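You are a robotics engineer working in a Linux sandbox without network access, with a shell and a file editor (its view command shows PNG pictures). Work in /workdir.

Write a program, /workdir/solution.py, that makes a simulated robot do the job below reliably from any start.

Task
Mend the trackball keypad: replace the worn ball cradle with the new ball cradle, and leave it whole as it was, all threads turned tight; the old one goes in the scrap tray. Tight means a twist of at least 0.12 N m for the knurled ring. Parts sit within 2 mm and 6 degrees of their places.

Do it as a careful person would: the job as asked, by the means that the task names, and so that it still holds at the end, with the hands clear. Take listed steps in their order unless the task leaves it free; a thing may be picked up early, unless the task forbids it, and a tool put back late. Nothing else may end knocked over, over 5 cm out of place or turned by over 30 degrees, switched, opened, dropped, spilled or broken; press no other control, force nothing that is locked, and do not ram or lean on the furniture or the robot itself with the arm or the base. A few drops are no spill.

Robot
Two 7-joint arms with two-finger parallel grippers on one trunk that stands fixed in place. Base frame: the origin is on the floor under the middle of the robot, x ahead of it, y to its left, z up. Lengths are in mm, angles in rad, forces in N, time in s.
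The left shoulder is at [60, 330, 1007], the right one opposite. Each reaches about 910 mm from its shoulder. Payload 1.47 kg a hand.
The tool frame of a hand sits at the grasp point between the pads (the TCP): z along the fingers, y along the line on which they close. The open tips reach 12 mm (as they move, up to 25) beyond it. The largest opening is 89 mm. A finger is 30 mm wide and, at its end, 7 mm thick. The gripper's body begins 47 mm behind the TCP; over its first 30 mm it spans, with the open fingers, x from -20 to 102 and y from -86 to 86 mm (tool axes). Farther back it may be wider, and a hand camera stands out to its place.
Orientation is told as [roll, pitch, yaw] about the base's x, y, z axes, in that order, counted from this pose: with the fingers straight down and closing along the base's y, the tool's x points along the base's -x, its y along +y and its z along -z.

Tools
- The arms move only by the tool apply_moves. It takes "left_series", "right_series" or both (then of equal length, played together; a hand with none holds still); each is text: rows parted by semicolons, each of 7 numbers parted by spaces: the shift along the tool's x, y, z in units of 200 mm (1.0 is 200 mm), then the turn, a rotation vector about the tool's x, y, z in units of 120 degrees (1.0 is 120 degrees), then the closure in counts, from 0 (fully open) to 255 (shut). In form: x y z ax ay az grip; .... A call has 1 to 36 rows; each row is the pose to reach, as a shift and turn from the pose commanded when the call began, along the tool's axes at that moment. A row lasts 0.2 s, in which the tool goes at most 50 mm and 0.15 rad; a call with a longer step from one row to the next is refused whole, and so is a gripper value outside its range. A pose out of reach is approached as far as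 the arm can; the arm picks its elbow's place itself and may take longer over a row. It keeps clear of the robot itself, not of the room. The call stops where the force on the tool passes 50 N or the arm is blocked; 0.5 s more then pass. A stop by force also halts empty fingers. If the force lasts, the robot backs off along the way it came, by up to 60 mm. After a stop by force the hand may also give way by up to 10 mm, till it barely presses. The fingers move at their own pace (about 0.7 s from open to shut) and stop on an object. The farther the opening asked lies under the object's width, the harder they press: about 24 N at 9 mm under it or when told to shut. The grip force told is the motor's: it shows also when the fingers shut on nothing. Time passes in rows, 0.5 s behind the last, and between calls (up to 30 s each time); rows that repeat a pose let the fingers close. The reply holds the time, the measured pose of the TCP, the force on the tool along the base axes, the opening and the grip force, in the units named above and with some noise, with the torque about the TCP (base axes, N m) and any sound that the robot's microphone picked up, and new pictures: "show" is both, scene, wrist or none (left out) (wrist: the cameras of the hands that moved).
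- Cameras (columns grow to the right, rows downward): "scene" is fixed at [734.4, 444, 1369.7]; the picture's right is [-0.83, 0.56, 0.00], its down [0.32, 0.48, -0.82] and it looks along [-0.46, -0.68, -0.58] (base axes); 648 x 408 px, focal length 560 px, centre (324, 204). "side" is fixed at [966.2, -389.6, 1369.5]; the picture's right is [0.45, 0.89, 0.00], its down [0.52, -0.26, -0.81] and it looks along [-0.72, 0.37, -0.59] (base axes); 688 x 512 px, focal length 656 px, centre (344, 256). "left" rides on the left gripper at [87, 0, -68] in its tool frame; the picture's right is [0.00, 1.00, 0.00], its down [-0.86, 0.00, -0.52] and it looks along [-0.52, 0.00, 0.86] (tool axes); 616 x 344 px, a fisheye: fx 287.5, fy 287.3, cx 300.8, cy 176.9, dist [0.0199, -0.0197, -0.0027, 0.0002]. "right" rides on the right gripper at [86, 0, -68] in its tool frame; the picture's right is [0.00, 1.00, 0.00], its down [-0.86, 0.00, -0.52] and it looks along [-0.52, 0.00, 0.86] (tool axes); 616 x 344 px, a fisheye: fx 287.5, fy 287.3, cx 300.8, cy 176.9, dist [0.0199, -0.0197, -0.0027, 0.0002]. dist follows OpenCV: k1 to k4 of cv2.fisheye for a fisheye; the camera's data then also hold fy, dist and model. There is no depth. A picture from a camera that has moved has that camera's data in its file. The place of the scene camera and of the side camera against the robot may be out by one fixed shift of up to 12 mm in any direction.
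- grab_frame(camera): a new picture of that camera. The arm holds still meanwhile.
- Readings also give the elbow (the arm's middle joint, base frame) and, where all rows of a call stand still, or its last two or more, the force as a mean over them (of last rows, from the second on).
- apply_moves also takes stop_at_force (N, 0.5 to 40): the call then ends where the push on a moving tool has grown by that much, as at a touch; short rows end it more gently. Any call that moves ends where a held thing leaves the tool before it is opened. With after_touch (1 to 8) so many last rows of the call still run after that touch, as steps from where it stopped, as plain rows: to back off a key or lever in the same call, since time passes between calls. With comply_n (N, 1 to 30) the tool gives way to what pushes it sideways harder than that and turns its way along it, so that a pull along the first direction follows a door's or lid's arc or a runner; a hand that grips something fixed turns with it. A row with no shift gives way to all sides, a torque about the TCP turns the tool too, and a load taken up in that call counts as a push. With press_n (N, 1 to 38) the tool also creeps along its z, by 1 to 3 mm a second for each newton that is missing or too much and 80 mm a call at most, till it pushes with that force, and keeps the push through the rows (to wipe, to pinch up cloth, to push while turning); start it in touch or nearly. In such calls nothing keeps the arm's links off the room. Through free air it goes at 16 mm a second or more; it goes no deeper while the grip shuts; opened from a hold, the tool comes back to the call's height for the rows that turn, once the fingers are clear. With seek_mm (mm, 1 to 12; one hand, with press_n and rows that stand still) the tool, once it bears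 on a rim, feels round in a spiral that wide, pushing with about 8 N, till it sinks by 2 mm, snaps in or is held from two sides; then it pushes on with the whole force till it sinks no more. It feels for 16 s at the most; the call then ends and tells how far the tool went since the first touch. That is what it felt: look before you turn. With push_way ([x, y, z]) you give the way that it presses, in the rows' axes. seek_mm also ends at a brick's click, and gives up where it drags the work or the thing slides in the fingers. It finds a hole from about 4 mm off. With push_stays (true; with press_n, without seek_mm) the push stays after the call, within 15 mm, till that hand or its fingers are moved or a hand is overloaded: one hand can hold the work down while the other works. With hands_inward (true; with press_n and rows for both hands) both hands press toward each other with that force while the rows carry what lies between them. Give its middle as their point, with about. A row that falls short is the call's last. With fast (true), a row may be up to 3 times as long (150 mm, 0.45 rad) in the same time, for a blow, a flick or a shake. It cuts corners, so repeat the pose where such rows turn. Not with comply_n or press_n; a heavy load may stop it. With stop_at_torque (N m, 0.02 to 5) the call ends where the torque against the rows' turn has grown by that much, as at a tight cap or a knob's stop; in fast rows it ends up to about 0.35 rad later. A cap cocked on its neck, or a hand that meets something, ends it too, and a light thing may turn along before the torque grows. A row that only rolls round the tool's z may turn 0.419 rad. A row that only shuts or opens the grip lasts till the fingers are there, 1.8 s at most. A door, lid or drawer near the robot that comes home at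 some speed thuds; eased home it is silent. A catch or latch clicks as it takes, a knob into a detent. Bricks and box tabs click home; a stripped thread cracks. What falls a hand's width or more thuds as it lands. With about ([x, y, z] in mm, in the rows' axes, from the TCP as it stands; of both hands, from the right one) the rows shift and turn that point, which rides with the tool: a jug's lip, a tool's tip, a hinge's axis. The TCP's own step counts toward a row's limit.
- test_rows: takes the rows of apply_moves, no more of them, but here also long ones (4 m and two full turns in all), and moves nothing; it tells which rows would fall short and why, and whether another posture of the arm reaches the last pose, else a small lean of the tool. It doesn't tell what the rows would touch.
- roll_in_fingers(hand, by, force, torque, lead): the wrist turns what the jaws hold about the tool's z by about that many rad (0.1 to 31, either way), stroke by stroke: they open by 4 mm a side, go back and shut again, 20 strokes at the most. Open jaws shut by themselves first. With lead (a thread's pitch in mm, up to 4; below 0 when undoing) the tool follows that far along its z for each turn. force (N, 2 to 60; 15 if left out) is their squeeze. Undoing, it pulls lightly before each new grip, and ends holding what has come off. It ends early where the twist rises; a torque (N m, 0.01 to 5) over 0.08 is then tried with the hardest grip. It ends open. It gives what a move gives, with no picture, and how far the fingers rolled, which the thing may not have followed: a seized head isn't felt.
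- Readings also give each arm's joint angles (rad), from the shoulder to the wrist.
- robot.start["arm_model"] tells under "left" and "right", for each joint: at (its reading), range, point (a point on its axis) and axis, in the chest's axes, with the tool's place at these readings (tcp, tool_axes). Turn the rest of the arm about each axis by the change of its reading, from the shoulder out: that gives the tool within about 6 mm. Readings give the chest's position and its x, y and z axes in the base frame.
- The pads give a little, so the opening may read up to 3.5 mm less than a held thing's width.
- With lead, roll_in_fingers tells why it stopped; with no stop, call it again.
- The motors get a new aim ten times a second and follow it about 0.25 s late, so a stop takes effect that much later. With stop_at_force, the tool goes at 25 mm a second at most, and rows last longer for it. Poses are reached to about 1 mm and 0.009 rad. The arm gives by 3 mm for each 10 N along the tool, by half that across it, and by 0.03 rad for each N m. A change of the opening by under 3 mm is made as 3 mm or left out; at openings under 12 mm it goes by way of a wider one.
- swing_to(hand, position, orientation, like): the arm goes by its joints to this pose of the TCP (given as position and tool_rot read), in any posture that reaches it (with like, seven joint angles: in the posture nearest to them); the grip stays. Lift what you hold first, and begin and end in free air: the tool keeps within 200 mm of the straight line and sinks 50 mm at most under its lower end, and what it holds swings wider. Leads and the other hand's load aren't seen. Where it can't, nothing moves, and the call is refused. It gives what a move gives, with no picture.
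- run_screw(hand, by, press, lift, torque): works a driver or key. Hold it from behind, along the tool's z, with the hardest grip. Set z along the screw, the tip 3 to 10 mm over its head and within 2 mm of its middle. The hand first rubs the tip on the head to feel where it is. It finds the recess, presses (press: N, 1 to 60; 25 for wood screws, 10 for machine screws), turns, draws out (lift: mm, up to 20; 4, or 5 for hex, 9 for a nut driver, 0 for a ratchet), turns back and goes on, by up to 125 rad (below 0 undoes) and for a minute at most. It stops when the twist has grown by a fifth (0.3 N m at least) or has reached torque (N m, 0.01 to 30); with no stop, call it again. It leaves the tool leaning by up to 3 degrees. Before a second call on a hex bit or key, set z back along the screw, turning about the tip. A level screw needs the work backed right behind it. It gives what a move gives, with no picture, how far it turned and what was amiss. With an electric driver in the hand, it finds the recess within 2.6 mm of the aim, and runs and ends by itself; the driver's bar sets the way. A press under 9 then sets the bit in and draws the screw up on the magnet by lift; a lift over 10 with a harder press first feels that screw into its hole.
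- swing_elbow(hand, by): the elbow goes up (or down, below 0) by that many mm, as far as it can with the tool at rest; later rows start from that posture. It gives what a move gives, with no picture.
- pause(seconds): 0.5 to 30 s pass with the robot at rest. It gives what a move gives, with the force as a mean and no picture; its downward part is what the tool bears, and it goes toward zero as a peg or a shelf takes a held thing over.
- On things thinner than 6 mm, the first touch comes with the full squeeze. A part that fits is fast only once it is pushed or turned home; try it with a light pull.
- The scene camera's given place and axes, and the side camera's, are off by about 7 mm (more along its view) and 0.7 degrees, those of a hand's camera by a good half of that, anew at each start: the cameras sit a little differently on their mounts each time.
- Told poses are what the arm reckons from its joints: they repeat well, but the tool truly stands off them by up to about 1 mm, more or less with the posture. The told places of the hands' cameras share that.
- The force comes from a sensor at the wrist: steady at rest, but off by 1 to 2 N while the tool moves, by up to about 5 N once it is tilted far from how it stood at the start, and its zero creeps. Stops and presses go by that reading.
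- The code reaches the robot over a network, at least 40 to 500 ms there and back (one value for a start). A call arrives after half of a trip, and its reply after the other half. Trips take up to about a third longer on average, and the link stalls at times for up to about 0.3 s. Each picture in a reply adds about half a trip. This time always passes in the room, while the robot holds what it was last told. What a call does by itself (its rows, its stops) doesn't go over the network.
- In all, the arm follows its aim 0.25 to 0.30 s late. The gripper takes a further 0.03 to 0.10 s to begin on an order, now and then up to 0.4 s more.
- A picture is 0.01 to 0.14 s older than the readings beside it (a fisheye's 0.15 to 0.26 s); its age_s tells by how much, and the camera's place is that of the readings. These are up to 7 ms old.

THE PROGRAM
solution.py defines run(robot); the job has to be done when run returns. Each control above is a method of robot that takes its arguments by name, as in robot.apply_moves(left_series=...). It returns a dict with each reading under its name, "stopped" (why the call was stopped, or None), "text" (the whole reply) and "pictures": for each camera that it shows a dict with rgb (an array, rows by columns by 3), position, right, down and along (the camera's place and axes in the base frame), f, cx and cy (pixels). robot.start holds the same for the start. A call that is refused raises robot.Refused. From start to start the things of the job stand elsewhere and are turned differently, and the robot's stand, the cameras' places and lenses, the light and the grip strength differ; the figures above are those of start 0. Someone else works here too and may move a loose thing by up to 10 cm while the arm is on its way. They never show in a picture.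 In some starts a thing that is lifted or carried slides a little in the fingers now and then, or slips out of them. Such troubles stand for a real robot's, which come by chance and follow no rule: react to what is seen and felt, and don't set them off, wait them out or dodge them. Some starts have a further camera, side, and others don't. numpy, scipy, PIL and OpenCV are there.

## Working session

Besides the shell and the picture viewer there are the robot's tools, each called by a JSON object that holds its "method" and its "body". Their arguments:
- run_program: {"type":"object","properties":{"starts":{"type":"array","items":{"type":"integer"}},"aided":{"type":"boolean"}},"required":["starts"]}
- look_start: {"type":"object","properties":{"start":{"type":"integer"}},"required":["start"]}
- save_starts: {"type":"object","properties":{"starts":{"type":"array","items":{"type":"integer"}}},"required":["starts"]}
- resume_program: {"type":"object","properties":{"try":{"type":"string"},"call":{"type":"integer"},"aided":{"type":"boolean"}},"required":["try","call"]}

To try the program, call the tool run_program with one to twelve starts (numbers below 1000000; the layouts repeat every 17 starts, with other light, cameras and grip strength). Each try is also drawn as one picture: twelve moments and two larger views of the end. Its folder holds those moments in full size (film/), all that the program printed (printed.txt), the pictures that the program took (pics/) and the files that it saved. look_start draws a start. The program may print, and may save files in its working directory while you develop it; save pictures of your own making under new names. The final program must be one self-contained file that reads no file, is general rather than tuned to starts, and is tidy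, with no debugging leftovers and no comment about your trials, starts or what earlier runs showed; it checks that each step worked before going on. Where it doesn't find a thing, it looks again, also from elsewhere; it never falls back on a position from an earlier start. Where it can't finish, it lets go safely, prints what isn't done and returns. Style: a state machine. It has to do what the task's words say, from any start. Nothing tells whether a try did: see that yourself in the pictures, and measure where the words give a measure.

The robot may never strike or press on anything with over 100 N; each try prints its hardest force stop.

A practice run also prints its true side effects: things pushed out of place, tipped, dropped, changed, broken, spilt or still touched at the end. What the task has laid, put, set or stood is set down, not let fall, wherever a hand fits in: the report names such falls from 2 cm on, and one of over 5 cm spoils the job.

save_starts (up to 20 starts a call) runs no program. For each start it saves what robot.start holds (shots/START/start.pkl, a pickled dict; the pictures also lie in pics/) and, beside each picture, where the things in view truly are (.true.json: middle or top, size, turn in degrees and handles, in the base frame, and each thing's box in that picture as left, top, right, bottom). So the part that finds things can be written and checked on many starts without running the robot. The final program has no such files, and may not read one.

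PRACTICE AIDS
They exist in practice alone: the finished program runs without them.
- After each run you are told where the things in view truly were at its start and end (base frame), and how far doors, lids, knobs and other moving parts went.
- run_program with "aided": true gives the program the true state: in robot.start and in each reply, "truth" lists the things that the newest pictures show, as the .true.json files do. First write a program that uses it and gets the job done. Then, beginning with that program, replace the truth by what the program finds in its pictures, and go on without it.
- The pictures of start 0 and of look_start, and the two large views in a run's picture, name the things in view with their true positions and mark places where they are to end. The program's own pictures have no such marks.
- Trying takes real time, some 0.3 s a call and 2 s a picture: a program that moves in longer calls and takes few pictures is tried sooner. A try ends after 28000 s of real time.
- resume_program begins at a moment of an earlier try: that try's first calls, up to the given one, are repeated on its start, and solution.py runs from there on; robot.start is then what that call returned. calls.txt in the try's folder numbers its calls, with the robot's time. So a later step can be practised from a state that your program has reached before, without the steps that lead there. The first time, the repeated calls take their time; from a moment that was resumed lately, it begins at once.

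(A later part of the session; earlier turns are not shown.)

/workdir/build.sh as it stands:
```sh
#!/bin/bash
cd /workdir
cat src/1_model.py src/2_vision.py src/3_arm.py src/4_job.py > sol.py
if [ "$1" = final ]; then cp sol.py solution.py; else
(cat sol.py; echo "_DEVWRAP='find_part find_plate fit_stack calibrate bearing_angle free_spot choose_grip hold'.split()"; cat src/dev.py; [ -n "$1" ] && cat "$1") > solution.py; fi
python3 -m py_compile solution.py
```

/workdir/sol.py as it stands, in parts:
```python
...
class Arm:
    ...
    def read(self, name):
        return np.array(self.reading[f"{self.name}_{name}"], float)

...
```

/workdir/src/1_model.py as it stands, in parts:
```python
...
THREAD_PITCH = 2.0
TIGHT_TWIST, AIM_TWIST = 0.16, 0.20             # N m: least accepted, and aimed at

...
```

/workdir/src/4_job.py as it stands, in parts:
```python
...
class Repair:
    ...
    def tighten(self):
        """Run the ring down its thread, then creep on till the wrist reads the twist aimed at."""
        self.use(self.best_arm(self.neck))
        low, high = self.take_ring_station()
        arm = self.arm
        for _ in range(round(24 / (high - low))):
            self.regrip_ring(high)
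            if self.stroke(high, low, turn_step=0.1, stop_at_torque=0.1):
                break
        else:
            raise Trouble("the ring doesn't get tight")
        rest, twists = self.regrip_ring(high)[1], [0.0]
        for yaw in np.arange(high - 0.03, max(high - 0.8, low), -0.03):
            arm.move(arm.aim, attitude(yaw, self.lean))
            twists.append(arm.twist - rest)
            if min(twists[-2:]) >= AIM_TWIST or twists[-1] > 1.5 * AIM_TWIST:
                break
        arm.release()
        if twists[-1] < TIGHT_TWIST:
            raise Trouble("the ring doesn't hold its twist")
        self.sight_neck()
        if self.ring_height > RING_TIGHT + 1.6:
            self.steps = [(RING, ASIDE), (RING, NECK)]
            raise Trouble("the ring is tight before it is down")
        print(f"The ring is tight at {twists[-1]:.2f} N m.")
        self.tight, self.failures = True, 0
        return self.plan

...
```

```bash
cd /workdir && sed -n 330,640p src/4_job.py; cat src/dev.py; cat ev.sh lg.sh lib.py
```

```text
        for arm in self.arms:
            lean = arm.lean_for(*[(at_height(place, self.bench + TRAVEL + 5), arm.yaw_at(place, 0.5))
                                  for place in places])
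            if lean is not None:
                costs[arm] = lean + 0.12 * (arm is not self.arms[0]) + 0.05 * (arm is not self.arm)
        if not costs and len(places) == 1:
            raise Trouble("a thing lies out of reach")
        return min(costs, key=costs.get, default=None)

    def switch_to(self, arm):
        if arm is not self.arm:
            self.park(self.arm)
            self.arm = arm

    def use(self, arm):
        """Go on with this arm, its camera calibrated and the other arm out of its way."""
        self.switch_to(arm)
        if not arm.calibrated:
            self.calibrate_camera()

    def choose_grip(self, part, foot, view, target):
        """Swing at the grasp, swing at the target and lean, so that the fingers have room at both
        and the new cradle's bearings end as the worn one's were."""
        arm, choices = self.arm, []
        bearings = bearing_angle(view, foot) if part is NEW_CRADLE and self.goal is NECK else None
        swings = np.arange(SWING[0], SWING[1] + 0.01, 0.05)
        place_yaws = arm.yaw_at(target, swings)
        for swing in swings:
            yaw, place_costs = arm.yaw_at(foot, swing), swings.copy()
            if bearings is not None:
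                place_costs += 20 * np.abs(wrap(bearings + place_yaws - yaw - self.plates[KEYPAD][2], 2 * np.pi / 3))
            if self.goal in self.plates:
                place_costs += 3 * np.abs(wrap(place_yaws + np.pi / 2 - self.plates[self.goal][2], np.pi))
            best = np.argmin(place_costs)
            lean = arm.lean_for((at_height(foot, self.bench + TRAVEL), yaw),
                                (at_height(target, self.bench + TRAVEL), place_yaws[best]))
            if lean is not None:
                cost = swing + place_costs[best] + 4 * lean + 0.5 * self.crowding(part, foot, yaw, view)
                choices.append((cost, swing, swings[best], lean))
        if not choices:
            raise Trouble(f"no grip on the {part.name} reaches its goal")
        return min(choices)[1:]

    def crowding(self, part, foot, yaw, view):
        """How much stands where the open fingers come down round a part."""
        if part in self.stack:
            return 0.0
        pads = np.array([(x, side * (part.radius + y)) for x in (-16, 0, 16) for y in (3, 9, 16) for side in (-1, 1)])
        places = foot[:2] + turned(pads, yaw)
        crowding = np.sum(self.tops(places) > foot[2] + part.grip - 1.5)
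        if foot[2] < self.bench + 2:
            pixels = view.pixels(with_height(places, self.bench)[None])
            crowding += 0.2 * np.sum(view.sample((1 - view.mask("wood")) * view.clear, pixels))
        return crowding

    # Looking

    def close_up(self, place, height=TRAVEL, swing=SWING[0]):
        """A view from over a place, or from as near to that as the arm reaches."""
        arm, point = self.arm, at_height(place, self.bench + height)
        inward, yaw = unit(at_height(arm.shoulder - point, 0)), arm.yaw_at(point, swing)
        while arm.lean_for((point, yaw)) is None:
            point = point + 10 * inward
        if not arm.part:
            arm.opening = max(arm.opening, 66.0)
        return self.travel(point, attitude(yaw, arm.lean_for((point, yaw))), look=True)

    def overview(self, place, short_by=70):
        """A view from high up, on the robot's side of a place. It renews the map of the bare bench."""
        depth = place[0] if self.neck is None else min(place[0], self.neck[0])
        view = self.close_up((max(depth - short_by, 330), place[1]), OVERVIEW)
        pixels = view.pixels(with_height(MAP, self.bench))
        seen = (view.sample(view.clear, pixels) > 0.99) & (gap(MAP, view.eye) < 400)
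        self.bare[seen] = view.sample(view.mask("wood"), pixels)[seen] > 0.4
        return view

    def sweep(self, around):
        """Overviews of more and more of the bench, starting at a place."""
        for short_by in (70, -20):
            for shift in (0, 150, -150, 320, -320):
                place = np.array([around[0], np.clip(around[1] + shift, -520, 520)])
                if self.arm.side * place[1] < -250 and not self.arm.part:
                    self.switch_to(self.arms[self.arm is self.arms[0]])
                if self.arm.side * place[1] >= -250:
                    yield self.overview(place, short_by)

    def search_plate(self, plate):
        for view in self.sweep(self.plates.get(plate, self.plates.get(KEYPAD, (450, -50)))):
            place = find_plate(view, plate, view.eye + [200, 0, 0], 240, self.bench)
            if self.note_plate(plate, place):
                return
        raise Trouble(f"the {plate.name} isn't to be seen")

    def search_part(self, part):
        for view in self.sweep(self.loose.get(part, self.neck)):
            foot = find_part(view, part, view.eye + [130, 0, 0], 200, self.support)
            if foot is not None:
                self.loose[part] = foot
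                return
        raise Trouble(f"the {part.name} isn't to be seen")

    def sight_keypad(self, swing=SWING[0]):
        """A close view of the neck, taken again if the keypad isn't where it was."""
        for _ in range(4):
            expected = self.neck
            view = self.close_up(expected, swing=swing)
            if not self.note_plate(KEYPAD, find_plate(view, KEYPAD, self.plates[KEYPAD], 120, self.bench)):
                self.search_plate(KEYPAD)
            elif gap(self.neck, expected) < 20:
                return view
        raise Trouble("the keypad isn't where it was seen")

    def sight_neck(self, swing=SWING[0]):
        """Measure the neck's axis by what stands on it. Returns the view."""
        view = self.sight_keypad(swing)
        neck, self.ring_height, sharpness = fit_stack(view, self.stack, self.neck)
        if sharpness < 1.2:
            raise Trouble("the neck doesn't look as it should")
        self.plates[KEYPAD][:2] += (neck - self.neck)[:2]
        self.neck = neck
        return view

    def sight_part(self, part, swing=SWING[0]):
        """The part's foot, measured from close over it, and that view."""
        if part in self.stack:
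            view = self.sight_neck(swing)
            return self.neck + part.seat * UP, view
        for _ in range(4):
            expected = self.loose[part]
            view = self.close_up(expected, max(expected[2] - self.bench + part.height + 22, 50), swing)
            foot = find_part(view, part, expected, 130, self.support)
            if foot is None:
                self.search_part(part)
            else:
                self.loose[part] = foot
                if gap(foot, expected) < 8:
                    return foot, view
        raise Trouble(f"the {part.name} isn't where it was seen")

    def calibrate_camera(self):
        """Find the camera's true mount from views of the neck with the hand turned and shifted."""
        self.sight_keypad()
        stations = (((0, 0), TRAVEL, SWING[0]), ((0, 0), TRAVEL, 0.9), ((0, 0), TRAVEL, SWING[1]),
                    ((-30, 0), 170, SWING[1]), ((-30, 60), 170, SWING[0]), ((-30, -60), 170, SWING[0]),
                    ((0, 0), TRAVEL + 25, SWING[0]))
        views = [self.close_up(self.neck[:2] + shift, height, swing) for shift, height, swing in stations]
        mount, neck, misfit = calibrate(views, stack_edges(self.stack, self.ring_height), self.neck)
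        if misfit > 2.0:
            raise Trouble("the views of the keypad don't agree")
        self.arm.mount, self.arm.calibrated, self.neck = mount, True, neck

    # Handling

    def rise(self, arm):
        if arm.aim[2] < self.bench + TRAVEL - 3:
            arm.move(at_height(arm.aim, self.bench + TRAVEL), step=15)

    def travel(self, point, axes, look=False):
        """Take the hand to a pose, up and over what stands on the bench."""
        arm = self.arm
        if gap(arm.aim, point) > 8 or np.abs(axes - arm.aim_axes).max() > 0.1:
            self.rise(arm)
        floor = self.bench + TRAVEL
        points = [at_height(arm.aim, max(arm.aim[2], min(point[2], floor))),
                  at_height(point, max(point[2], min(arm.aim[2], floor))), point]
        if self.neck is not None and point[0] > self.neck[0] + 50 and gap(arm.aim, point) > 20:
            # Tall things may stand behind the keypad, so the hand goes there slowly and by touch.
            arm.move(np.array([self.neck[0], point[1], max(arm.aim[2], floor)]), axes)
            if arm.move([at_height(point, floor), point], step=5, stop_at_force=3.5):
                arm.move(arm.aim - [60, 0, 0], step=10)
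                raise Trouble("the hand met something behind the keypad")
            points = point
        return arm.look(points, axes) if look else arm.move(points, axes)

    def park(self, arm):
        self.rise(arm)
        point = np.array([310.0, arm.side * 470.0, self.bench + PARKED])
        over = np.array([min(arm.aim[0] - 60, 420), 0.7 * arm.aim[1] + 0.3 * point[1],
                         max(arm.aim[2], self.bench + OVERVIEW)])
        if gap(arm.aim, point) > 20:
            arm.move([over, point], attitude(arm.yaw_at(point)))

    def grip_point(self, part, foot):
        """Where the hand goes to hold a part, with the fingers' lowest corner clear of its support."""
        return foot + (part.grip + tip_excess(part.held) + 12 * np.sin(self.lean)) * UP

    def reach_down(self, part, foot, yaw):
        """Bring the open fingers down round a part."""
        arm, point = self.arm, self.grip_point(part, foot)
        arm.opening = part.held + 13
        self.travel(at_height(point, max(self.tops(foot[None])[0] + 10, arm.aim[2])), attitude(yaw, self.lean))
        if arm.move(point, step=4, stop_at_force=3):
            raise Trouble(f"the fingers met something beside the {part.name}")

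    def grasp(self, part, foot, yaw):
        self.reach_down(part, foot, yaw)
        self.arm.squeeze(part)
        self.arm.hold(part, foot)
        self.lift_off(part.entry + 2 if part in self.stack else 5)

    def lift_off(self, by):
        """Draw the held part straight up out of its place, and leave it there if it sticks."""
        arm, part = self.arm, self.arm.part
        if arm.move(arm.aim + by * UP, step=2, stop_at_force=7):
            arm.release()
            raise Trouble(f"the {part.name} sticks")
        if part in self.stack:
            self.stack.remove(part)
        self.loose.pop(part, None)

    def carry_height(self, place):
        """A height for a carried part's foot at which it and the fingers clear all that is known."""
        return max(self.bench + CARRY, self.tops(grid(place, 78, 6)).max() + 6)

    def carry(self, target):
        """Carry the held part low over the bench to above a target. Returns the view from there."""
        arm, start, axes = self.arm, self.arm.foot, attitude(self.place_yaw, self.lean)
        arm.move(arm.aim + max(self.carry_height(start) - start[2], 0) * UP, step=5)
        line = np.linspace(start, target, int(gap(start, target) / 10) + 2)
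        feet = np.array([at_height(place, self.carry_height(place)) for place in line])
        return arm.look(feet - axes @ arm.foot_in_hand, axes, step=12)

    def carry_to_tray(self, tray):
        """Carry the held part to over a tray's middle, wherever that is now. Returns it and the view."""
        for _ in range(4):
            expected = self.plates[tray]
            view = self.carry(at_height(expected, self.bench))
            if not self.note_plate(tray, find_plate(view, tray, expected, 130, self.bench)):
                self.search_plate(tray)
            elif gap(self.plates[tray], expected) < 15:
                return at_height(self.plates[tray], self.bench + tray.floor), view
        raise Trouble(f"the {tray.name} isn't where it was seen")

    def lower(self, target):
        """Set the held part down by touch."""
        arm, part = self.arm, self.arm.part
        hand = target - arm.aim_axes @ arm.foot_in_hand
        arm.move(at_height(hand, arm.aim[2]), step=10)
        touched = arm.move(hand + 6 * UP, step=3, stop_at_force=3) or arm.feel(-16)
        if not touched or arm.foot[2] > target[2] + 11:
            raise Trouble(f"the {part.name} doesn't come down as it should")
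        self.loose[part] = at_height(arm.foot, target[2])
        arm.release()

    # Turning the ring

    def take_ring_station(self):
        """Measure the neck and bring the open fingers down round the ring. Returns their span of yaw."""
        arm = self.arm
        self.sight_neck()
        choices = []
        for swing in np.linspace(SWING[1], 0.75, 5):
            span = sorted(arm.yaw_at(self.neck, np.array([SWING[0], swing])))
            lean = arm.lean_for(*[(self.neck + TRAVEL * UP, yaw) for yaw in span])
            if lean is not None:
                choices.append((5 * lean - swing, lean, span))
        if not choices:
            raise Trouble("the ring lies out of reach")
        _, self.lean, span = min(choices)
        self.reach_down(RING, self.neck + RING.seat * UP, arm.yaw_at(self.neck))
        return span

    def regrip_ring(self, yaw):
        """Take the ring afresh at this yaw. Returns the upward force and the twist read while open."""
        arm = self.arm
        if arm.opening < RING.held:
            arm.release()
        arm.move(self.grip_point(RING, self.neck + RING.seat * UP), attitude(yaw, self.lean))
        unloaded = arm.force[2], arm.twist
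        arm.squeeze(RING)
        self.feel_neck()
        return unloaded

    def stroke(self, first, last, **manner):
        """Turn the gripped ring from one yaw to another, following its thread. Returns whether it stalled."""
        arm = self.arm
        point = at_height(self.neck, arm.aim[2] + (last - first) * THREAD_PITCH / (2 * np.pi))
        stalled = arm.move(point, attitude(last, self.lean), **manner)
        self.feel_neck()
        return stalled

    def feel_neck(self):
        """Correct the neck's place by the shut fingers, which have its axis midway between them."""
        arm = self.arm
        across = at_height(arm.axes[:, 1], 0)
        self.neck = self.neck + across * (across @ (arm.point + GIVE * arm.force - self.neck))


def run(robot):
    Repair(robot).run()


# ---- development wrapper (not part of the final program) ----
import pickle, time as _time, traceback
_F=open('log.txt','w'); _P=[]; _T={}; _S={'state':'','n':0}
def _log(*a): print(*a,file=_F,flush=True)
def _fmt(x):
    if isinstance(x,(Part,Plate)): return x.name
    if isinstance(x,np.ndarray): return str(np.round(x,2).tolist()) if x.size<9 else '..'
    if isinstance(x,(float,np.floating)): return '%.2f'%x
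    if isinstance(x,(tuple,list)): return '..' if x and isinstance(x[0],(Arc,View)) else '('+' '.join(map(_fmt,x))+')'
    if x is None or isinstance(x,(bool,int,str,np.bool_)): return str(x)
    return getattr(x,'__name__','.')
def _wrap(owner,name,state=False):
    f=owner[name] if isinstance(owner,dict) else getattr(owner,name)
    def g(*a,**k):
        if state:
            _S['state']=name; st=a[0].steps
            _log('==',name,st[0][0].name if st else '',a[0].arm.name,'call',_S['n'],'t',a[0].arm.reading['time'])
        try: r=f(*a,**k)
        except Trouble as e:
            if state: _log('!! TROUBLE',e,'call',_S['n'])
            raise
        if not state: _log('  ',name,' '.join(_fmt(x) for x in a if not isinstance(x,(View,Repair,Arm))),'->',_fmt(r))
        return r
    g.__name__=name
    if isinstance(owner,dict): owner[name]=g
    else: setattr(owner,name,g)
for _n in 'survey unscrew fetch set_down insert verify tighten inspect recover give_up'.split(): _wrap(Repair,_n,True)
for _n in _DEVWRAP: 
    for _o in (Repair,Arm,globals()):
        if (_n in _o if isinstance(_o,dict) else hasattr(_o,_n)): _wrap(_o,_n); break
_fn=Repair.feel_neck
def _feel(self): _fn(self); _log('   neck',_fmt(self.neck))
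Repair.feel_neck=_feel
_sih=Arm.sight_in_hand
def _sight(self,view):
    a=self.foot_in_hand.copy(); r=_sih(self,view); _log('   INHAND',self.part.name,_fmt(self.foot_in_hand-a),'tilt',round(np.degrees(np.arccos(min(1,(self.axes@self.axis_in_hand)[2]))),1),'' if r else 'SLID'); return r
Arm.sight_in_hand=_sight
_av=Arm.view
def _view(self,picture):
    v=_av(self,picture)
    _P.append(dict(picture,cam=self.name,tag='%s%d'%(_S['state'],_S['n']),mount=self.mount.copy(),screens=v.screens,point=self.point,axes=self.axes,part=self.part and self.part.name,foot=self.foot if self.part else None,truth=dict(_T)))
    _log('   pic',len(_P)-1); return v
Arm.view=_view
class _Rec:
    def __init__(s,r): s.r=r; s.start=r.start; s.Refused=r.Refused; s.note(r.start)
    def note(s,r):
        for x in r.get('truth') or []:
            n=x['name']
            if n in('trackball keypad','ball cradle','worn ball cradle','tracking ball','ball collar','knurled ring','scrap tray','parts dish'):
                v=(x['centre'],x['yaw'],x['tilt'])
                if _T.get(n)!=v: _T[n]=v; _log('      TRUE',n,*v)
    def __getattr__(s,n):
        def f(**k):
            r=getattr(s.r,n)(**k); _S['n']+=1; s.note(r)
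            h='left' if 'left_series' in k else 'right'
            if h+'_position' in r:
                _log('      #',_S['n'],h[0],r[h+'_position'],r[h+'_tool_rot'],'F',r[h+'_contact_force'],'Tz',r[h+'_wrist_torque'][2],'w',r[h+'_gripper_width'],(r['stopped'] or '').replace('the force on the tool changed by as much as was asked','F').replace(' (right hand)','').replace('; the commanded pose now lies','|').split('|')[0][:200],[l for l in r['text'].split('\n') if 'sound' in l or 'heard' in l] or '')
            return r
        return f
_run=run
def run(robot):
    try: _run(_Rec(robot))
    except Exception: _log(traceback.format_exc()); raise
    finally: pickle.dump(_P,open('pics.pkl','wb'))
#!/bin/bash
# ev.sh RUNPREFIX : troubles, slides and insertion attempts of each run
for d in runs/$1*; do r=$(basename $d); echo "## $r"; grep -E '!!|SLID|Traceback|Error|sound|heard' $d/log.txt | sed 's/^ *//' | cut -c1-150; python3 - $r <<'P'
import re,sys
st=None;n=0;out=[]
for l in open(f'runs/{sys.argv[1]}/log.txt'):
    if l.startswith('=='):
        if st: out.append('%s:%d'%(st,n))
        m=re.match(r'== insert .*?(\w+) (right|left)',l);st=m and m[1]+('(L)' if m[2]=='left' else '');n=0
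    elif st and 'stopped' in l: n+=1
print('   inserts',' '.join(out))
P
done
#!/bin/bash
# lg.sh RUN [from-call to-call] : short log, or full log between calls
if [ -z "$2" ]; then grep -E '^(==|!!)|Traceback|Error|sound|heard' runs/$1/log.txt | cut -c1-110; else
awk -v a=$2 -v b=$3 '/^      # /{n=$2} n>=a&&n<=b' runs/$1/log.txt | sed 's/^ *//; s/, /,/g' | cut -c1-190; fi
from sol import *
import pickle
from mont import mont
def load(run): return pickle.load(open(f'runs/{run}/pics.pkl','rb'))
def mk(p,mount=None): return View(p,p['mount'] if mount is None else mount,p['screens'])
def crop(v,centre,half=60,sc=4,draw=(),label=''):
    u,w=v.pixels(np.array(centre,float)).round().astype(int)
    im=np.ascontiguousarray(np.uint8(np.clip(v.balanced*1.15,0,1)*255)[:,:,::-1])
    im=cv2.resize(cv2.getRectSubPix(im,(2*half+1,2*half+1),(float(u),float(w))),None,fx=sc,fy=sc,interpolation=cv2.INTER_CUBIC)
    for pts in draw:
        for q in v.pixels(pts).reshape(-1,2):
            cv2.circle(im,tuple(np.int32(((q-[u,w]+half+.5)*sc-.5)*16)),14,(0,255,0),-1,cv2.LINE_AA,4)
    cv2.putText(im,str(label),(3,12),0,.45,(0,255,255),1);return im
def save(ims,cols): cv2.imwrite('v/a.png',mont(ims,cols))
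np.set_printoptions(precision=2,suppress=True,linewidth=170)
```

```bash
cd /workdir && python3 - <<'P'
s=open('src/4_job.py').read()
s=s.replace("if min(twists[-2:]) >= AIM_TWIST or twists[-1] > 1.5 * AIM_TWIST:","if np.mean(twists[-3:]) >= AIM_TWIST or twists[-1] > 1.5 * AIM_TWIST:")
open('src/4_job.py','w').write(s)
s=open('src/1_model.py').read()
s=s.replace("TIGHT_TWIST, AIM_TWIST = 0.16, 0.20 ","TIGHT_TWIST, AIM_TWIST = 0.16, 0.19 ")
open('src/1_model.py','w').write(s)
P
./build.sh && ls runs | tail -12
```

```text
011_start1
011_start2
011_start4
012_start0
012_start14
012_start4
013_start1
013_start14
013_start15
013_start3
013_start6
013_start9
```

{"method": "run_program", "body": {"starts": [2,5,6,7,8,10], "aided": true}}

```text
start 2: the program ran to its end; ended at 540 s after 247 calls; force stops 0; side effects: none; picture: runs/014_start2/film.png
truly, at the start (base frame, mm): trackball keypad middle [515.0, 32.0, 814.0], turned -107.0 degrees; ball cradle middle [415.0, -167.0, 808.0], turned 87.0 degrees; tracking ball middle [486.0, -22.0, 844.0], turned -107.0 degrees; ball collar middle [486.0, -22.0, 838.0], turned -107.0 degrees; knurled ring middle [486.0, -22.0, 825.0], turned -107.0 degrees; scrap tray inside top [435.0, 205.0, 804.0], turned -90.0 degrees; scrap tray middle [435.0, 205.0, 809.0], turned -90.0 degrees; electric screwdriver middle [495.0, 307.0, 808.0], turned -10.0 degrees; switch opener lever middle [701.0, 10.0, 1016.0], turned to 60.0 degrees (shut 60.0, open 0.0); parts dish middle [530.0, -145.0, 809.0], turned -90.0 degrees; dummy spring middle [435.0, -345.0, 814.0], turned -90.0 degrees; contact leaf middle [535.0, -381.0, 819.0], turned -90.0 degrees; water jug middle [500.0, 490.0, 884.0], turned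 90.0 degrees; giant switch housing middle [435.0, -425.0, 812.0], turned -87.0 degrees; keyboard switch middle [670.0, -209.0, 812.0], turned -84.0 degrees
truly, at the end (base frame, mm): trackball keypad middle [515.0, 32.0, 814.0], turned -107.0 degrees; ball cradle middle [486.0, -22.0, 830.0], turned 132.0 degrees; tracking ball middle [486.0, -22.0, 844.0], turned -116.0 degrees; ball collar middle [486.0, -22.0, 838.0], turned -110.0 degrees; knurled ring middle [486.0, -22.0, 825.0], turned 90.0 degrees; worn ball cradle middle [437.0, 205.0, 812.0], turned -127.0 degrees; scrap tray inside top [435.0, 205.0, 804.0], turned -90.0 degrees; water jug middle [500.0, 490.0, 884.0], turned 90.0 degrees; giant switch housing middle [435.0, -425.0, 812.0], turned -87.0 degrees; dummy spring middle [435.0, -345.0, 814.0], turned -90.0 degrees; lamp plinth middle [490.0, -540.0, 810.0], turned -90.0 degrees; light module middle [535.0, -431.0, 819.0], turned -90.0 degrees; contact leaf middle [535.0, -381.0, 819.0], turned -90.0 degrees; electric screwdriver middle [495.0, 307.0, 808.0], turned -10.0 degrees; slotted holder middle [535.0, -405.0, 806.0], turned -90.0 degrees; scrap tray middle [435.0, 205.0, 809.0], turned -90.0 degrees
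truly, parts that move: switch opener lever turns from 60 (shut) to 0 (open) degrees: 60 at the start, 60 to 60 on the way, 60 at the end
The ring is tight at 0.21 N m.
The keypad is mended, and the worn cradle is in the scrap tray.

start 5: the program ran to its end; ended at 607 s after 245 calls; force stops 0; side effects: none; picture: runs/014_start5/film.png
truly, at the start (base frame, mm): trackball keypad middle [542.0, -71.0, 814.0], turned -100.0 degrees; ball cradle middle [485.0, -234.0, 808.0], turned 36.0 degrees; tracking ball middle [520.0, -127.0, 844.0], turned -100.0 degrees; ball collar middle [520.0, -127.0, 838.0], turned -100.0 degrees; knurled ring middle [520.0, -127.0, 825.0], turned -100.0 degrees; scrap tray inside top [485.0, 105.0, 804.0], turned -90.0 degrees; parts dish middle [580.0, -245.0, 809.0], turned -90.0 degrees; dummy spring middle [485.0, -445.0, 814.0], turned -90.0 degrees; switch opener lever middle [751.0, -90.0, 1016.0], turned to 60.0 degrees (shut 60.0, open 0.0); scrap tray middle [485.0, 105.0, 809.0], turned -90.0 degrees; contact leaf middle [585.0, -481.0, 819.0], turned -90.0 degrees; giant switch housing middle [485.0, -525.0, 812.0], turned -87.0 degrees; keyboard switch middle [720.0, -309.0, 812.0], turned -84.0 degrees; slotted holder middle [585.0, -505.0, 806.0], turned -90.0 degrees; keyboard switch middle [721.0, -345.0, 812.0], turned -89.0 degrees; light module middle [585.0, -531.0, 819.0], turned -90.0 degrees
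truly, at the end (base frame, mm): trackball keypad middle [542.0, -71.0, 814.0], turned -100.0 degrees; ball cradle middle [520.0, -128.0, 830.0], turned 19.0 degrees; tracking ball middle [520.0, -128.0, 844.0], turned -100.0 degrees; ball collar middle [520.0, -128.0, 838.0], turned -96.0 degrees; knurled ring middle [520.0, -128.0, 825.0], turned 101.0 degrees; worn ball cradle middle [487.0, 104.0, 812.0], turned -109.0 degrees; scrap tray inside top [485.0, 105.0, 804.0], turned -90.0 degrees; dummy spring middle [485.0, -445.0, 814.0], turned -90.0 degrees; water jug middle [550.0, 390.0, 884.0], turned 90.0 degrees; giant switch housing middle [485.0, -525.0, 812.0], turned -87.0 degrees; contact leaf middle [585.0, -481.0, 819.0], turned -90.0 degrees; light module middle [585.0, -531.0, 819.0], turned -90.0 degrees; slotted holder middle [585.0, -505.0, 806.0], turned -90.0 degrees; lamp plinth middle [540.0, -640.0, 810.0], turned -90.0 degrees
truly, parts that move: switch opener lever turns from 60 (shut) to 0 (open) degrees: 60 at the start, 60 to 60 on the way, 60 at the end
The ring is tight at 0.21 N m.
The keypad is mended, and the worn cradle is in the scrap tray.

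start 6: the program ran to its end; ended at 641 s after 270 calls; force stops 0; side effects: none; picture: runs/014_start6/film.png
truly, at the start (base frame, mm): trackball keypad middle [582.0, 71.0, 814.0], turned -85.0 degrees; ball cradle middle [580.0, -172.0, 808.0], turned -165.0 degrees; tracking ball middle [576.0, 10.0, 844.0], turned -85.0 degrees; ball collar middle [576.0, 10.0, 838.0], turned -85.0 degrees; knurled ring middle [576.0, 10.0, 825.0], turned -85.0 degrees; scrap tray inside top [585.0, 255.0, 804.0], turned -90.0 degrees; scrap tray middle [585.0, 255.0, 809.0], turned -90.0 degrees; dummy spring middle [585.0, -295.0, 814.0], turned -90.0 degrees; electric screwdriver middle [645.0, 357.0, 808.0], turned -10.0 degrees; giant switch housing middle [585.0, -375.0, 812.0], turned -87.0 degrees; parts dish middle [680.0, -95.0, 809.0], turned -90.0 degrees; contact leaf middle [685.0, -331.0, 819.0], turned -90.0 degrees; slotted holder middle [685.0, -355.0, 806.0], turned -90.0 degrees; light module middle [685.0, -381.0, 819.0], turned -90.0 degrees; water jug middle [650.0, 540.0, 884.0], turned 90.0 degrees
truly, at the end (base frame, mm): trackball keypad middle [583.0, 71.0, 814.0], turned -84.0 degrees; ball cradle middle [577.0, 10.0, 830.0], turned 154.0 degrees; tracking ball middle [577.0, 10.0, 844.0], turned -90.0 degrees; ball collar middle [577.0, 10.0, 838.0], turned -82.0 degrees; knurled ring middle [577.0, 10.0, 825.0], turned 112.0 degrees; worn ball cradle middle [590.0, 256.0, 812.0], turned -68.0 degrees; scrap tray inside top [585.0, 255.0, 804.0], turned -90.0 degrees; giant switch housing middle [585.0, -375.0, 812.0], turned -87.0 degrees; water jug middle [650.0, 540.0, 884.0], turned 90.0 degrees; dummy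 spring middle [585.0, -295.0, 814.0], turned -90.0 degrees
truly, parts that move: switch opener lever turns from 60 (shut) to 0 (open) degrees: 60 at the start, 60 to 60 on the way, 60 at the end
fetch: the views of the keypad don't agree
The ring is tight at 0.22 N m.
The keypad is mended, and the worn cradle is in the scrap tray.

start 7: the program ran to its end; ended at 541 s after 247 calls; force stops 0; side effects: none; picture: runs/014_start7/film.png
truly, at the start (base frame, mm): trackball keypad middle [508.0, 66.0, 814.0], turned -85.0 degrees; ball cradle middle [479.0, -117.0, 808.0], turned -33.0 degrees; tracking ball middle [501.0, 5.0, 844.0], turned -85.0 degrees; ball collar middle [501.0, 5.0, 838.0], turned -85.0 degrees; knurled ring middle [501.0, 5.0, 825.0], turned -85.0 degrees; scrap tray inside top [485.0, 255.0, 804.0], turned -90.0 degrees; scrap tray middle [485.0, 255.0, 809.0], turned -90.0 degrees; parts dish middle [580.0, -95.0, 809.0], turned -90.0 degrees; dummy spring middle [485.0, -295.0, 814.0], turned -90.0 degrees; electric screwdriver middle [545.0, 357.0, 808.0], turned -10.0 degrees; giant switch housing middle [485.0, -375.0, 812.0], turned -87.0 degrees; switch opener lever middle [751.0, 60.0, 1016.0], turned to 60.0 degrees (shut 60.0, open 0.0); contact leaf middle [585.0, -331.0, 819.0], turned -90.0 degrees; slotted holder middle [585.0, -355.0, 806.0], turned -90.0 degrees
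truly, at the end (base frame, mm): trackball keypad middle [508.0, 66.0, 814.0], turned -85.0 degrees; ball cradle middle [501.0, 5.0, 830.0], turned -85.0 degrees; tracking ball middle [501.0, 5.0, 844.0], turned -95.0 degrees; ball collar middle [501.0, 5.0, 838.0], turned -85.0 degrees; knurled ring middle [501.0, 5.0, 825.0], turned 116.0 degrees; worn ball cradle middle [487.0, 255.0, 812.0], turned -109.0 degrees; scrap tray inside top [485.0, 255.0, 804.0], turned -90.0 degrees; water jug middle [550.0, 540.0, 884.0], turned 90.0 degrees; giant switch housing middle [485.0, -375.0, 812.0], turned -87.0 degrees; lamp plinth middle [540.0, -490.0, 810.0], turned -90.0 degrees; dummy spring middle [485.0, -295.0, 814.0], turned -90.0 degrees; electric screwdriver middle [545.0, 357.0, 808.0], turned -10.0 degrees; light module middle [585.0, -381.0, 819.0], turned -90.0 degrees; scrap tray middle [485.0, 255.0, 809.0], turned -90.0 degrees; contact leaf middle [585.0, -331.0, 819.0], turned -90.0 degrees; slotted holder middle [585.0, -355.0, 806.0], turned -90.0 degrees
truly, parts that move: switch opener lever turns from 60 (shut) to 0 (open) degrees: 60 at the start, 60 to 60 on the way, 60 at the end
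The ring is tight at 0.23 N m.
The keypad is mended, and the worn cradle is in the scrap tray.

start 8: the program ran to its end; ended at 531 s after 246 calls; force stops 0; side effects: none; picture: runs/014_start8/film.png
truly, at the start (base frame, mm): trackball keypad middle [472.0, -57.0, 814.0], turned -97.0 degrees; ball cradle middle [403.0, -260.0, 808.0], turned 22.0 degrees; tracking ball middle [453.0, -115.0, 844.0], turned -97.0 degrees; ball collar middle [453.0, -115.0, 838.0], turned -97.0 degrees; knurled ring middle [453.0, -115.0, 825.0], turned -97.0 degrees; scrap tray inside top [435.0, 105.0, 804.0], turned -90.0 degrees; scrap tray middle [435.0, 105.0, 809.0], turned -90.0 degrees; parts dish middle [530.0, -245.0, 809.0], turned -90.0 degrees; dummy spring middle [435.0, -445.0, 814.0], turned -90.0 degrees; electric screwdriver middle [495.0, 207.0, 808.0], turned -10.0 degrees; switch opener lever middle [701.0, -90.0, 1016.0], turned to 60.0 degrees (shut 60.0, open 0.0); contact leaf middle [535.0, -481.0, 819.0], turned -90.0 degrees; giant switch housing middle [435.0, -525.0, 812.0], turned -87.0 degrees; slotted holder middle [535.0, -505.0, 806.0], turned -90.0 degrees; light module middle [535.0, -531.0, 819.0], turned -90.0 degrees; keyboard switch middle [670.0, -309.0, 812.0], turned -84.0 degrees
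truly, at the end (base frame, mm): trackball keypad middle [471.0, -58.0, 814.0], turned -97.0 degrees; ball cradle middle [452.0, -115.0, 830.0], turned 18.0 degrees; tracking ball middle [452.0, -115.0, 844.0], turned -98.0 degrees; ball collar middle [452.0, -115.0, 838.0], turned -98.0 degrees; knurled ring middle [452.0, -116.0, 825.0], turned 103.0 degrees; worn ball cradle middle [437.0, 105.0, 812.0], turned -111.0 degrees; scrap tray inside top [435.0, 105.0, 804.0], turned -90.0 degrees; water jug middle [500.0, 390.0, 884.0], turned 90.0 degrees; dummy spring middle [435.0, -445.0, 814.0], turned -90.0 degrees; giant switch housing middle [435.0, -525.0, 812.0], turned -87.0 degrees; contact leaf middle [535.0, -481.0, 819.0], turned -90.0 degrees; light module middle [535.0, -531.0, 819.0], turned -90.0 degrees; slotted holder middle [535.0, -505.0, 806.0], turned -90.0 degrees; lamp plinth middle [490.0, -640.0, 810.0], turned -90.0 degrees; electric screwdriver middle [495.0, 207.0, 808.0], turned -10.0 degrees; parts dish middle [530.0, -245.0, 809.0], turned -90.0 degrees
truly, parts that move: switch opener lever turns from 60 (shut) to 0 (open) degrees: 60 at the start, 60 to 60 on the way, 60 at the end
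The ring is tight at 0.22 N m.
The keypad is mended, and the worn cradle is in the scrap tray.

start 10: the program ran to its end; ended at 495 s after 243 calls; force stops 0; side effects: none; picture: runs/014_start10/film.png
truly, at the start (base frame, mm): trackball keypad middle [502.0, 42.0, 814.0], turned -67.0 degrees; ball cradle middle [435.0, -131.0, 808.0], turned 167.0 degrees; tracking ball middle [514.0, -18.0, 844.0], turned -67.0 degrees; ball collar middle [514.0, -18.0, 838.0], turned -67.0 degrees; knurled ring middle [514.0, -18.0, 825.0], turned -67.0 degrees; scrap tray inside top [435.0, 205.0, 804.0], turned -90.0 degrees; scrap tray middle [435.0, 205.0, 809.0], turned -90.0 degrees; electric screwdriver middle [495.0, 307.0, 808.0], turned -10.0 degrees; parts dish middle [530.0, -145.0, 809.0], turned -90.0 degrees; water jug middle [500.0, 490.0, 884.0], turned 90.0 degrees; switch opener lever middle [701.0, 10.0, 1016.0], turned to 60.0 degrees (shut 60.0, open 0.0); dummy spring middle [435.0, -345.0, 814.0], turned -90.0 degrees; rechargeable battery middle [720.0, 184.0, 811.0], turned -90.0 degrees; rechargeable battery middle [722.0, 220.0, 811.0], turned -91.0 degrees; rechargeable battery middle [720.0, 257.0, 811.0], turned -90.0 degrees; battery tray middle [720.0, 220.0, 810.0], turned -90.0 degrees
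truly, at the end (base frame, mm): trackball keypad middle [502.0, 42.0, 814.0], turned -67.0 degrees; ball cradle middle [515.0, -18.0, 830.0], turned 172.0 degrees; tracking ball middle [515.0, -18.0, 844.0], turned -72.0 degrees; ball collar middle [515.0, -18.0, 838.0], turned -64.0 degrees; knurled ring middle [515.0, -18.0, 825.0], turned 62.0 degrees; worn ball cradle middle [433.0, 205.0, 812.0], turned -86.0 degrees; scrap tray inside top [435.0, 205.0, 804.0], turned -90.0 degrees; water jug middle [500.0, 490.0, 884.0], turned 90.0 degrees; giant switch housing middle [435.0, -425.0, 812.0], turned -87.0 degrees; dummy spring middle [435.0, -345.0, 814.0], turned -90.0 degrees; lamp plinth middle [490.0, -540.0, 810.0], turned -90.0 degrees; light module middle [535.0, -431.0, 819.0], turned -90.0 degrees; contact leaf middle [535.0, -381.0, 819.0], turned -90.0 degrees; electric screwdriver middle [495.0, 307.0, 808.0], turned -10.0 degrees; slotted holder middle [535.0, -405.0, 806.0], turned -90.0 degrees; scrap tray middle [435.0, 205.0, 809.0], turned -90.0 degrees
truly, parts that move: switch opener lever turns from 60 (shut) to 0 (open) degrees: 60 at the start, 60 to 60 on the way, 60 at the end
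The ring is tight at 0.21 N m.
The keypad is mended, and the worn cradle is in the scrap tray.
```

```bash
cd /workdir && ./ev.sh 014 && grep -n calibrate runs/014_start6/log.txt | cut -c1-200
```

```text
## 014_start10
   inserts cradle:1 ball:1 collar:1 ring:1
## 014_start2
INHAND knurled ring [-1.54, -0.28, -0.43] tilt 0.1 SLID
   inserts cradle:1 ball:1 collar:1 ring:2
## 014_start5
INHAND ball collar [-3.37, 0.2, 1.63] tilt 2.7 SLID
   inserts cradle:1 ball:1 collar:1 ring:1
## 014_start6
INHAND ball collar [0.09, 0.4, -3.96] tilt 0.9 SLID
!! TROUBLE the views of the keypad don't agree call 119
   inserts cradle:1 ball:1 collar:1 ring:1
## 014_start7
   inserts cradle:1 ball:1 collar:1 ring:1
## 014_start8
   inserts cradle:1 ball:1 collar:1 ring:1
45:   calibrate .. .. [586.98, 11.88, 800.0] -> ([4.3, -3.93, -3.33, 0.01, 0.0, 0.0] [577.04, 10.97, 800.0] 0.45)
278:   calibrate .. .. [577.09, 12.78, 800.0] -> ([-2.74, 3.98, -9.0, 0.0, 0.0, 0.0] [578.83, 10.67, 800.0] 2.78)
299:   calibrate .. .. [577.09, 14.28, 800.0] -> ([-1.84, 4.39, -1.01, 0.0, -0.0, 0.0] [577.43, 10.78, 800.0] 1.28)
```

{"method": "run_program", "body": {"starts": [11,12,13,16], "aided": true}}

```text
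start 11: the program ran to its end; ended at 520 s after 234 calls; force stops 0; side effects: none; picture: runs/015_start11/film.png
truly, at the start (base frame, mm): trackball keypad middle [610.0, -31.0, 814.0], turned -67.0 degrees; ball cradle middle [510.0, -223.0, 808.0], turned 147.0 degrees; tracking ball middle [622.0, -91.0, 844.0], turned -67.0 degrees; ball collar middle [622.0, -91.0, 838.0], turned -67.0 degrees; knurled ring middle [622.0, -91.0, 825.0], turned -67.0 degrees; scrap tray inside top [535.0, 155.0, 804.0], turned -90.0 degrees; scrap tray middle [535.0, 155.0, 809.0], turned -90.0 degrees; dummy spring middle [535.0, -395.0, 814.0], turned -90.0 degrees; parts dish middle [630.0, -195.0, 809.0], turned -90.0 degrees; electric screwdriver middle [595.0, 257.0, 808.0], turned -10.0 degrees; giant switch housing middle [535.0, -475.0, 812.0], turned -87.0 degrees; contact leaf middle [635.0, -431.0, 819.0], turned -90.0 degrees; slotted holder middle [635.0, -455.0, 806.0], turned -90.0 degrees; light module middle [635.0, -481.0, 819.0], turned -90.0 degrees; water jug middle [600.0, 440.0, 884.0], turned 90.0 degrees; keyboard switch middle [770.0, -259.0, 812.0], turned -84.0 degrees
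truly, at the end (base frame, mm): trackball keypad middle [610.0, -31.0, 814.0], turned -67.0 degrees; ball cradle middle [510.0, -223.0, 808.0], turned 147.0 degrees; tracking ball middle [634.0, -195.0, 821.0], turned -77.0 degrees; ball collar middle [507.0, -39.0, 812.0], turned -57.0 degrees; knurled ring middle [526.0, -119.0, 807.0], turned 132.0 degrees; worn ball cradle middle [536.0, 156.0, 812.0], turned -76.0 degrees; scrap tray inside top [535.0, 155.0, 804.0], turned -90.0 degrees; giant switch housing middle [535.0, -475.0, 812.0], turned -87.0 degrees; water jug middle [600.0, 440.0, 884.0], turned 90.0 degrees; dummy spring middle [535.0, -395.0, 814.0], turned -90.0 degrees; lamp plinth middle [590.0, -590.0, 810.0], turned -90.0 degrees; light module middle [635.0, -481.0, 819.0], turned -90.0 degrees; contact leaf middle [635.0, -431.0, 819.0], turned -90.0 degrees
truly, parts that move: switch opener lever turns from 60 (shut) to 0 (open) degrees: 60 at the start, 60 to 60 on the way, 60 at the end
fetch: the new ball cradle isn't where it was seen
fetch: the new ball cradle isn't where it was seen
fetch: the new ball cradle isn't where it was seen
fetch: the new ball cradle isn't where it was seen
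fetch: the new ball cradle isn't where it was seen
fetch: the new ball cradle isn't where it was seen
fetch: the new ball cradle isn't where it was seen
fetch: the new ball cradle isn't where it was seen
Not done: the new ball cradle to the keypad's neck.
Not done: the tracking ball to the keypad's neck.
Not done: the ball collar to the keypad's neck.
Not done: the knurled ring to the keypad's neck.
Not done: tightening the ring.

start 12: the program ran to its end; ended at 551 s after 263 calls; force stops 0; side effects: none; picture: runs/015_start12/film.png
truly, at the start (base frame, mm): trackball keypad middle [532.0, 43.0, 814.0], turned -86.0 degrees; ball cradle middle [417.0, 56.0, 808.0], turned 164.0 degrees; tracking ball middle [524.0, -18.0, 844.0], turned -86.0 degrees; ball collar middle [524.0, -18.0, 838.0], turned -86.0 degrees; knurled ring middle [524.0, -18.0, 825.0], turned -86.0 degrees; scrap tray inside top [485.0, 205.0, 804.0], turned -90.0 degrees; scrap tray middle [485.0, 205.0, 809.0], turned -90.0 degrees; parts dish middle [580.0, -145.0, 809.0], turned -90.0 degrees; dummy spring middle [485.0, -345.0, 814.0], turned -90.0 degrees; electric screwdriver middle [545.0, 307.0, 808.0], turned -10.0 degrees; switch opener lever middle [751.0, 10.0, 1016.0], turned to 60.0 degrees (shut 60.0, open 0.0); contact leaf middle [585.0, -381.0, 819.0], turned -90.0 degrees; giant switch housing middle [485.0, -425.0, 812.0], turned -87.0 degrees
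truly, at the end (base frame, mm): trackball keypad middle [532.0, 42.0, 814.0], turned -86.0 degrees; ball cradle middle [524.0, -18.0, 830.0], turned 154.0 degrees; tracking ball middle [524.0, -18.0, 844.0], turned -75.0 degrees; ball collar middle [524.0, -18.0, 838.0], turned -85.0 degrees; knurled ring middle [524.0, -18.0, 825.0], turned -35.0 degrees; worn ball cradle middle [488.0, 205.0, 812.0], turned -105.0 degrees; scrap tray inside top [485.0, 205.0, 804.0], turned -90.0 degrees; water jug middle [550.0, 490.0, 884.0], turned 90.0 degrees; giant switch housing middle [485.0, -425.0, 812.0], turned -87.0 degrees; dummy spring middle [485.0, -345.0, 814.0], turned -90.0 degrees; lamp plinth middle [540.0, -540.0, 810.0], turned -90.0 degrees; light module middle [585.0, -431.0, 819.0], turned -90.0 degrees; electric screwdriver middle [545.0, 307.0, 808.0], turned -10.0 degrees; contact leaf middle [585.0, -381.0, 819.0], turned -90.0 degrees; slotted holder middle [585.0, -405.0, 806.0], turned -90.0 degrees; scrap tray middle [485.0, 205.0, 809.0], turned -90.0 degrees
truly, parts that move: switch opener lever turns from 60 (shut) to 0 (open) degrees: 60 at the start, 60 to 60 on the way, 60 at the end
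insert: the tracking ball has slid in the fingers
The ring is tight at 0.20 N m.
The keypad is mended, and the worn cradle is in the scrap tray.

start 13: the program ran to its end; ended at 74 s after 35 calls; force stops 0; side effects: none; picture: runs/015_start13/film.png
truly, at the start (base frame, mm): trackball keypad middle [580.0, -59.0, 814.0], turned -89.0 degrees; ball cradle middle [603.0, -215.0, 808.0], turned -175.0 degrees; tracking ball middle [570.0, -120.0, 844.0], turned -89.0 degrees; ball collar middle [570.0, -120.0, 838.0], turned -89.0 degrees; knurled ring middle [570.0, -120.0, 825.0], turned -89.0 degrees; scrap tray inside top [585.0, 105.0, 804.0], turned -90.0 degrees; dummy spring middle [585.0, -445.0, 814.0], turned -90.0 degrees; scrap tray middle [585.0, 105.0, 809.0], turned -90.0 degrees; giant switch housing middle [585.0, -525.0, 812.0], turned -87.0 degrees; parts dish middle [680.0, -245.0, 809.0], turned -90.0 degrees; electric screwdriver middle [645.0, 207.0, 808.0], turned -10.0 degrees; contact leaf middle [685.0, -481.0, 819.0], turned -90.0 degrees; slotted holder middle [685.0, -505.0, 806.0], turned -90.0 degrees; light module middle [685.0, -531.0, 819.0], turned -90.0 degrees
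truly, at the end (base frame, mm): trackball keypad middle [580.0, -59.0, 814.0], turned -89.0 degrees; ball cradle middle [603.0, -215.0, 808.0], turned -175.0 degrees; tracking ball middle [570.0, -120.0, 844.0], turned -89.0 degrees; ball collar middle [570.0, -120.0, 838.0], turned -89.0 degrees; knurled ring middle [570.0, -120.0, 825.0], turned -89.0 degrees; scrap tray inside top [585.0, 105.0, 804.0], turned -90.0 degrees; dummy spring middle [585.0, -445.0, 814.0], turned -90.0 degrees; giant switch housing middle [585.0, -525.0, 812.0], turned -87.0 degrees; water jug middle [650.0, 390.0, 884.0], turned 90.0 degrees
truly, parts that move: switch opener lever turns from 60 (shut) to 0 (open) degrees: 60 at the start, 60 to 60 on the way, 60 at the end
unscrew: the right hand didn't get to its aim
unscrew: the right hand didn't get to its aim
unscrew: the right hand didn't get to its aim
unscrew: the right hand didn't get to its aim
unscrew: the right hand didn't get to its aim
unscrew: the right hand didn't get to its aim
unscrew: the right hand didn't get to its aim
unscrew: the right hand didn't get to its aim
Not done: the knurled ring to a free spot on the bench.
Not done: the ball collar to a free spot on the bench.
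Not done: the tracking ball to parts dish.
Not done: the worn ball cradle to scrap tray.
Not done: the new ball cradle to the keypad's neck.
Not done: the tracking ball to the keypad's neck.
Not done: the ball collar to the keypad's neck.
Not done: the knurled ring to the keypad's neck.
Not done: tightening the ring.

start 16: the program ran to its end; ended at 522 s after 220 calls; force stops 0; side effects: none; picture: runs/015_start16/film.png
truly, at the start (base frame, mm): trackball keypad middle [495.0, -31.0, 814.0], turned -95.0 degrees; ball cradle middle [443.0, -173.0, 808.0], turned -43.0 degrees; tracking ball middle [478.0, -90.0, 844.0], turned -95.0 degrees; ball collar middle [478.0, -90.0, 838.0], turned -95.0 degrees; knurled ring middle [478.0, -90.0, 825.0], turned -95.0 degrees; scrap tray inside top [485.0, 155.0, 804.0], turned -90.0 degrees; scrap tray middle [485.0, 155.0, 809.0], turned -90.0 degrees; electric screwdriver middle [545.0, 257.0, 808.0], turned -10.0 degrees; parts dish middle [580.0, -195.0, 809.0], turned -90.0 degrees; dummy spring middle [485.0, -395.0, 814.0], turned -90.0 degrees; switch opener lever middle [751.0, -40.0, 1016.0], turned to 60.0 degrees (shut 60.0, open 0.0); water jug middle [550.0, 440.0, 884.0], turned 90.0 degrees; contact leaf middle [585.0, -431.0, 819.0], turned -90.0 degrees; giant switch housing middle [485.0, -475.0, 812.0], turned -87.0 degrees; rechargeable battery middle [770.0, 134.0, 811.0], turned -90.0 degrees; rechargeable battery middle [772.0, 170.0, 811.0], turned -91.0 degrees
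truly, at the end (base frame, mm): trackball keypad middle [496.0, -31.0, 814.0], turned -95.0 degrees; ball cradle middle [443.0, -173.0, 808.0], turned -43.0 degrees; tracking ball middle [583.0, -194.0, 821.0], turned -111.0 degrees; ball collar middle [560.0, -308.0, 812.0], turned -122.0 degrees; knurled ring middle [479.0, -252.0, 807.0], turned 83.0 degrees; worn ball cradle middle [590.0, -105.0, 808.0], turned -99.0 degrees; scrap tray inside top [485.0, 155.0, 804.0], turned -90.0 degrees; water jug middle [550.0, 440.0, 884.0], turned 90.0 degrees; giant switch housing middle [485.0, -475.0, 812.0], turned -87.0 degrees; dummy spring middle [485.0, -395.0, 814.0], turned -90.0 degrees; lamp plinth middle [540.0, -590.0, 810.0], turned -90.0 degrees; light module middle [585.0, -481.0, 819.0], turned -90.0 degrees; contact leaf middle [585.0, -431.0, 819.0], turned -90.0 degrees; slotted holder middle [585.0, -455.0, 806.0], turned -90.0 degrees; electric screwdriver middle [545.0, 257.0, 808.0], turned -10.0 degrees
truly, parts that move: switch opener lever turns from 60 (shut) to 0 (open) degrees: 60 at the start, 60 to 60 on the way, 60 at the end
set_down: the right hand didn't get to its aim
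set_down: the right hand didn't get to its aim
set_down: the right hand didn't get to its aim
set_down: the right hand didn't get to its aim
set_down: the right hand didn't get to its aim
set_down: the right hand didn't get to its aim
set_down: the right hand didn't get to its aim
set_down: the right hand didn't get to its aim
set_down: the right hand didn't get to its aim
Not done: the worn ball cradle to scrap tray.
Not done: the new ball cradle to the keypad's neck.
Not done: the tracking ball to the keypad's neck.
Not done: the ball collar to the keypad's neck.
Not done: the knurled ring to the keypad's neck.
Not done: tightening the ring.
```

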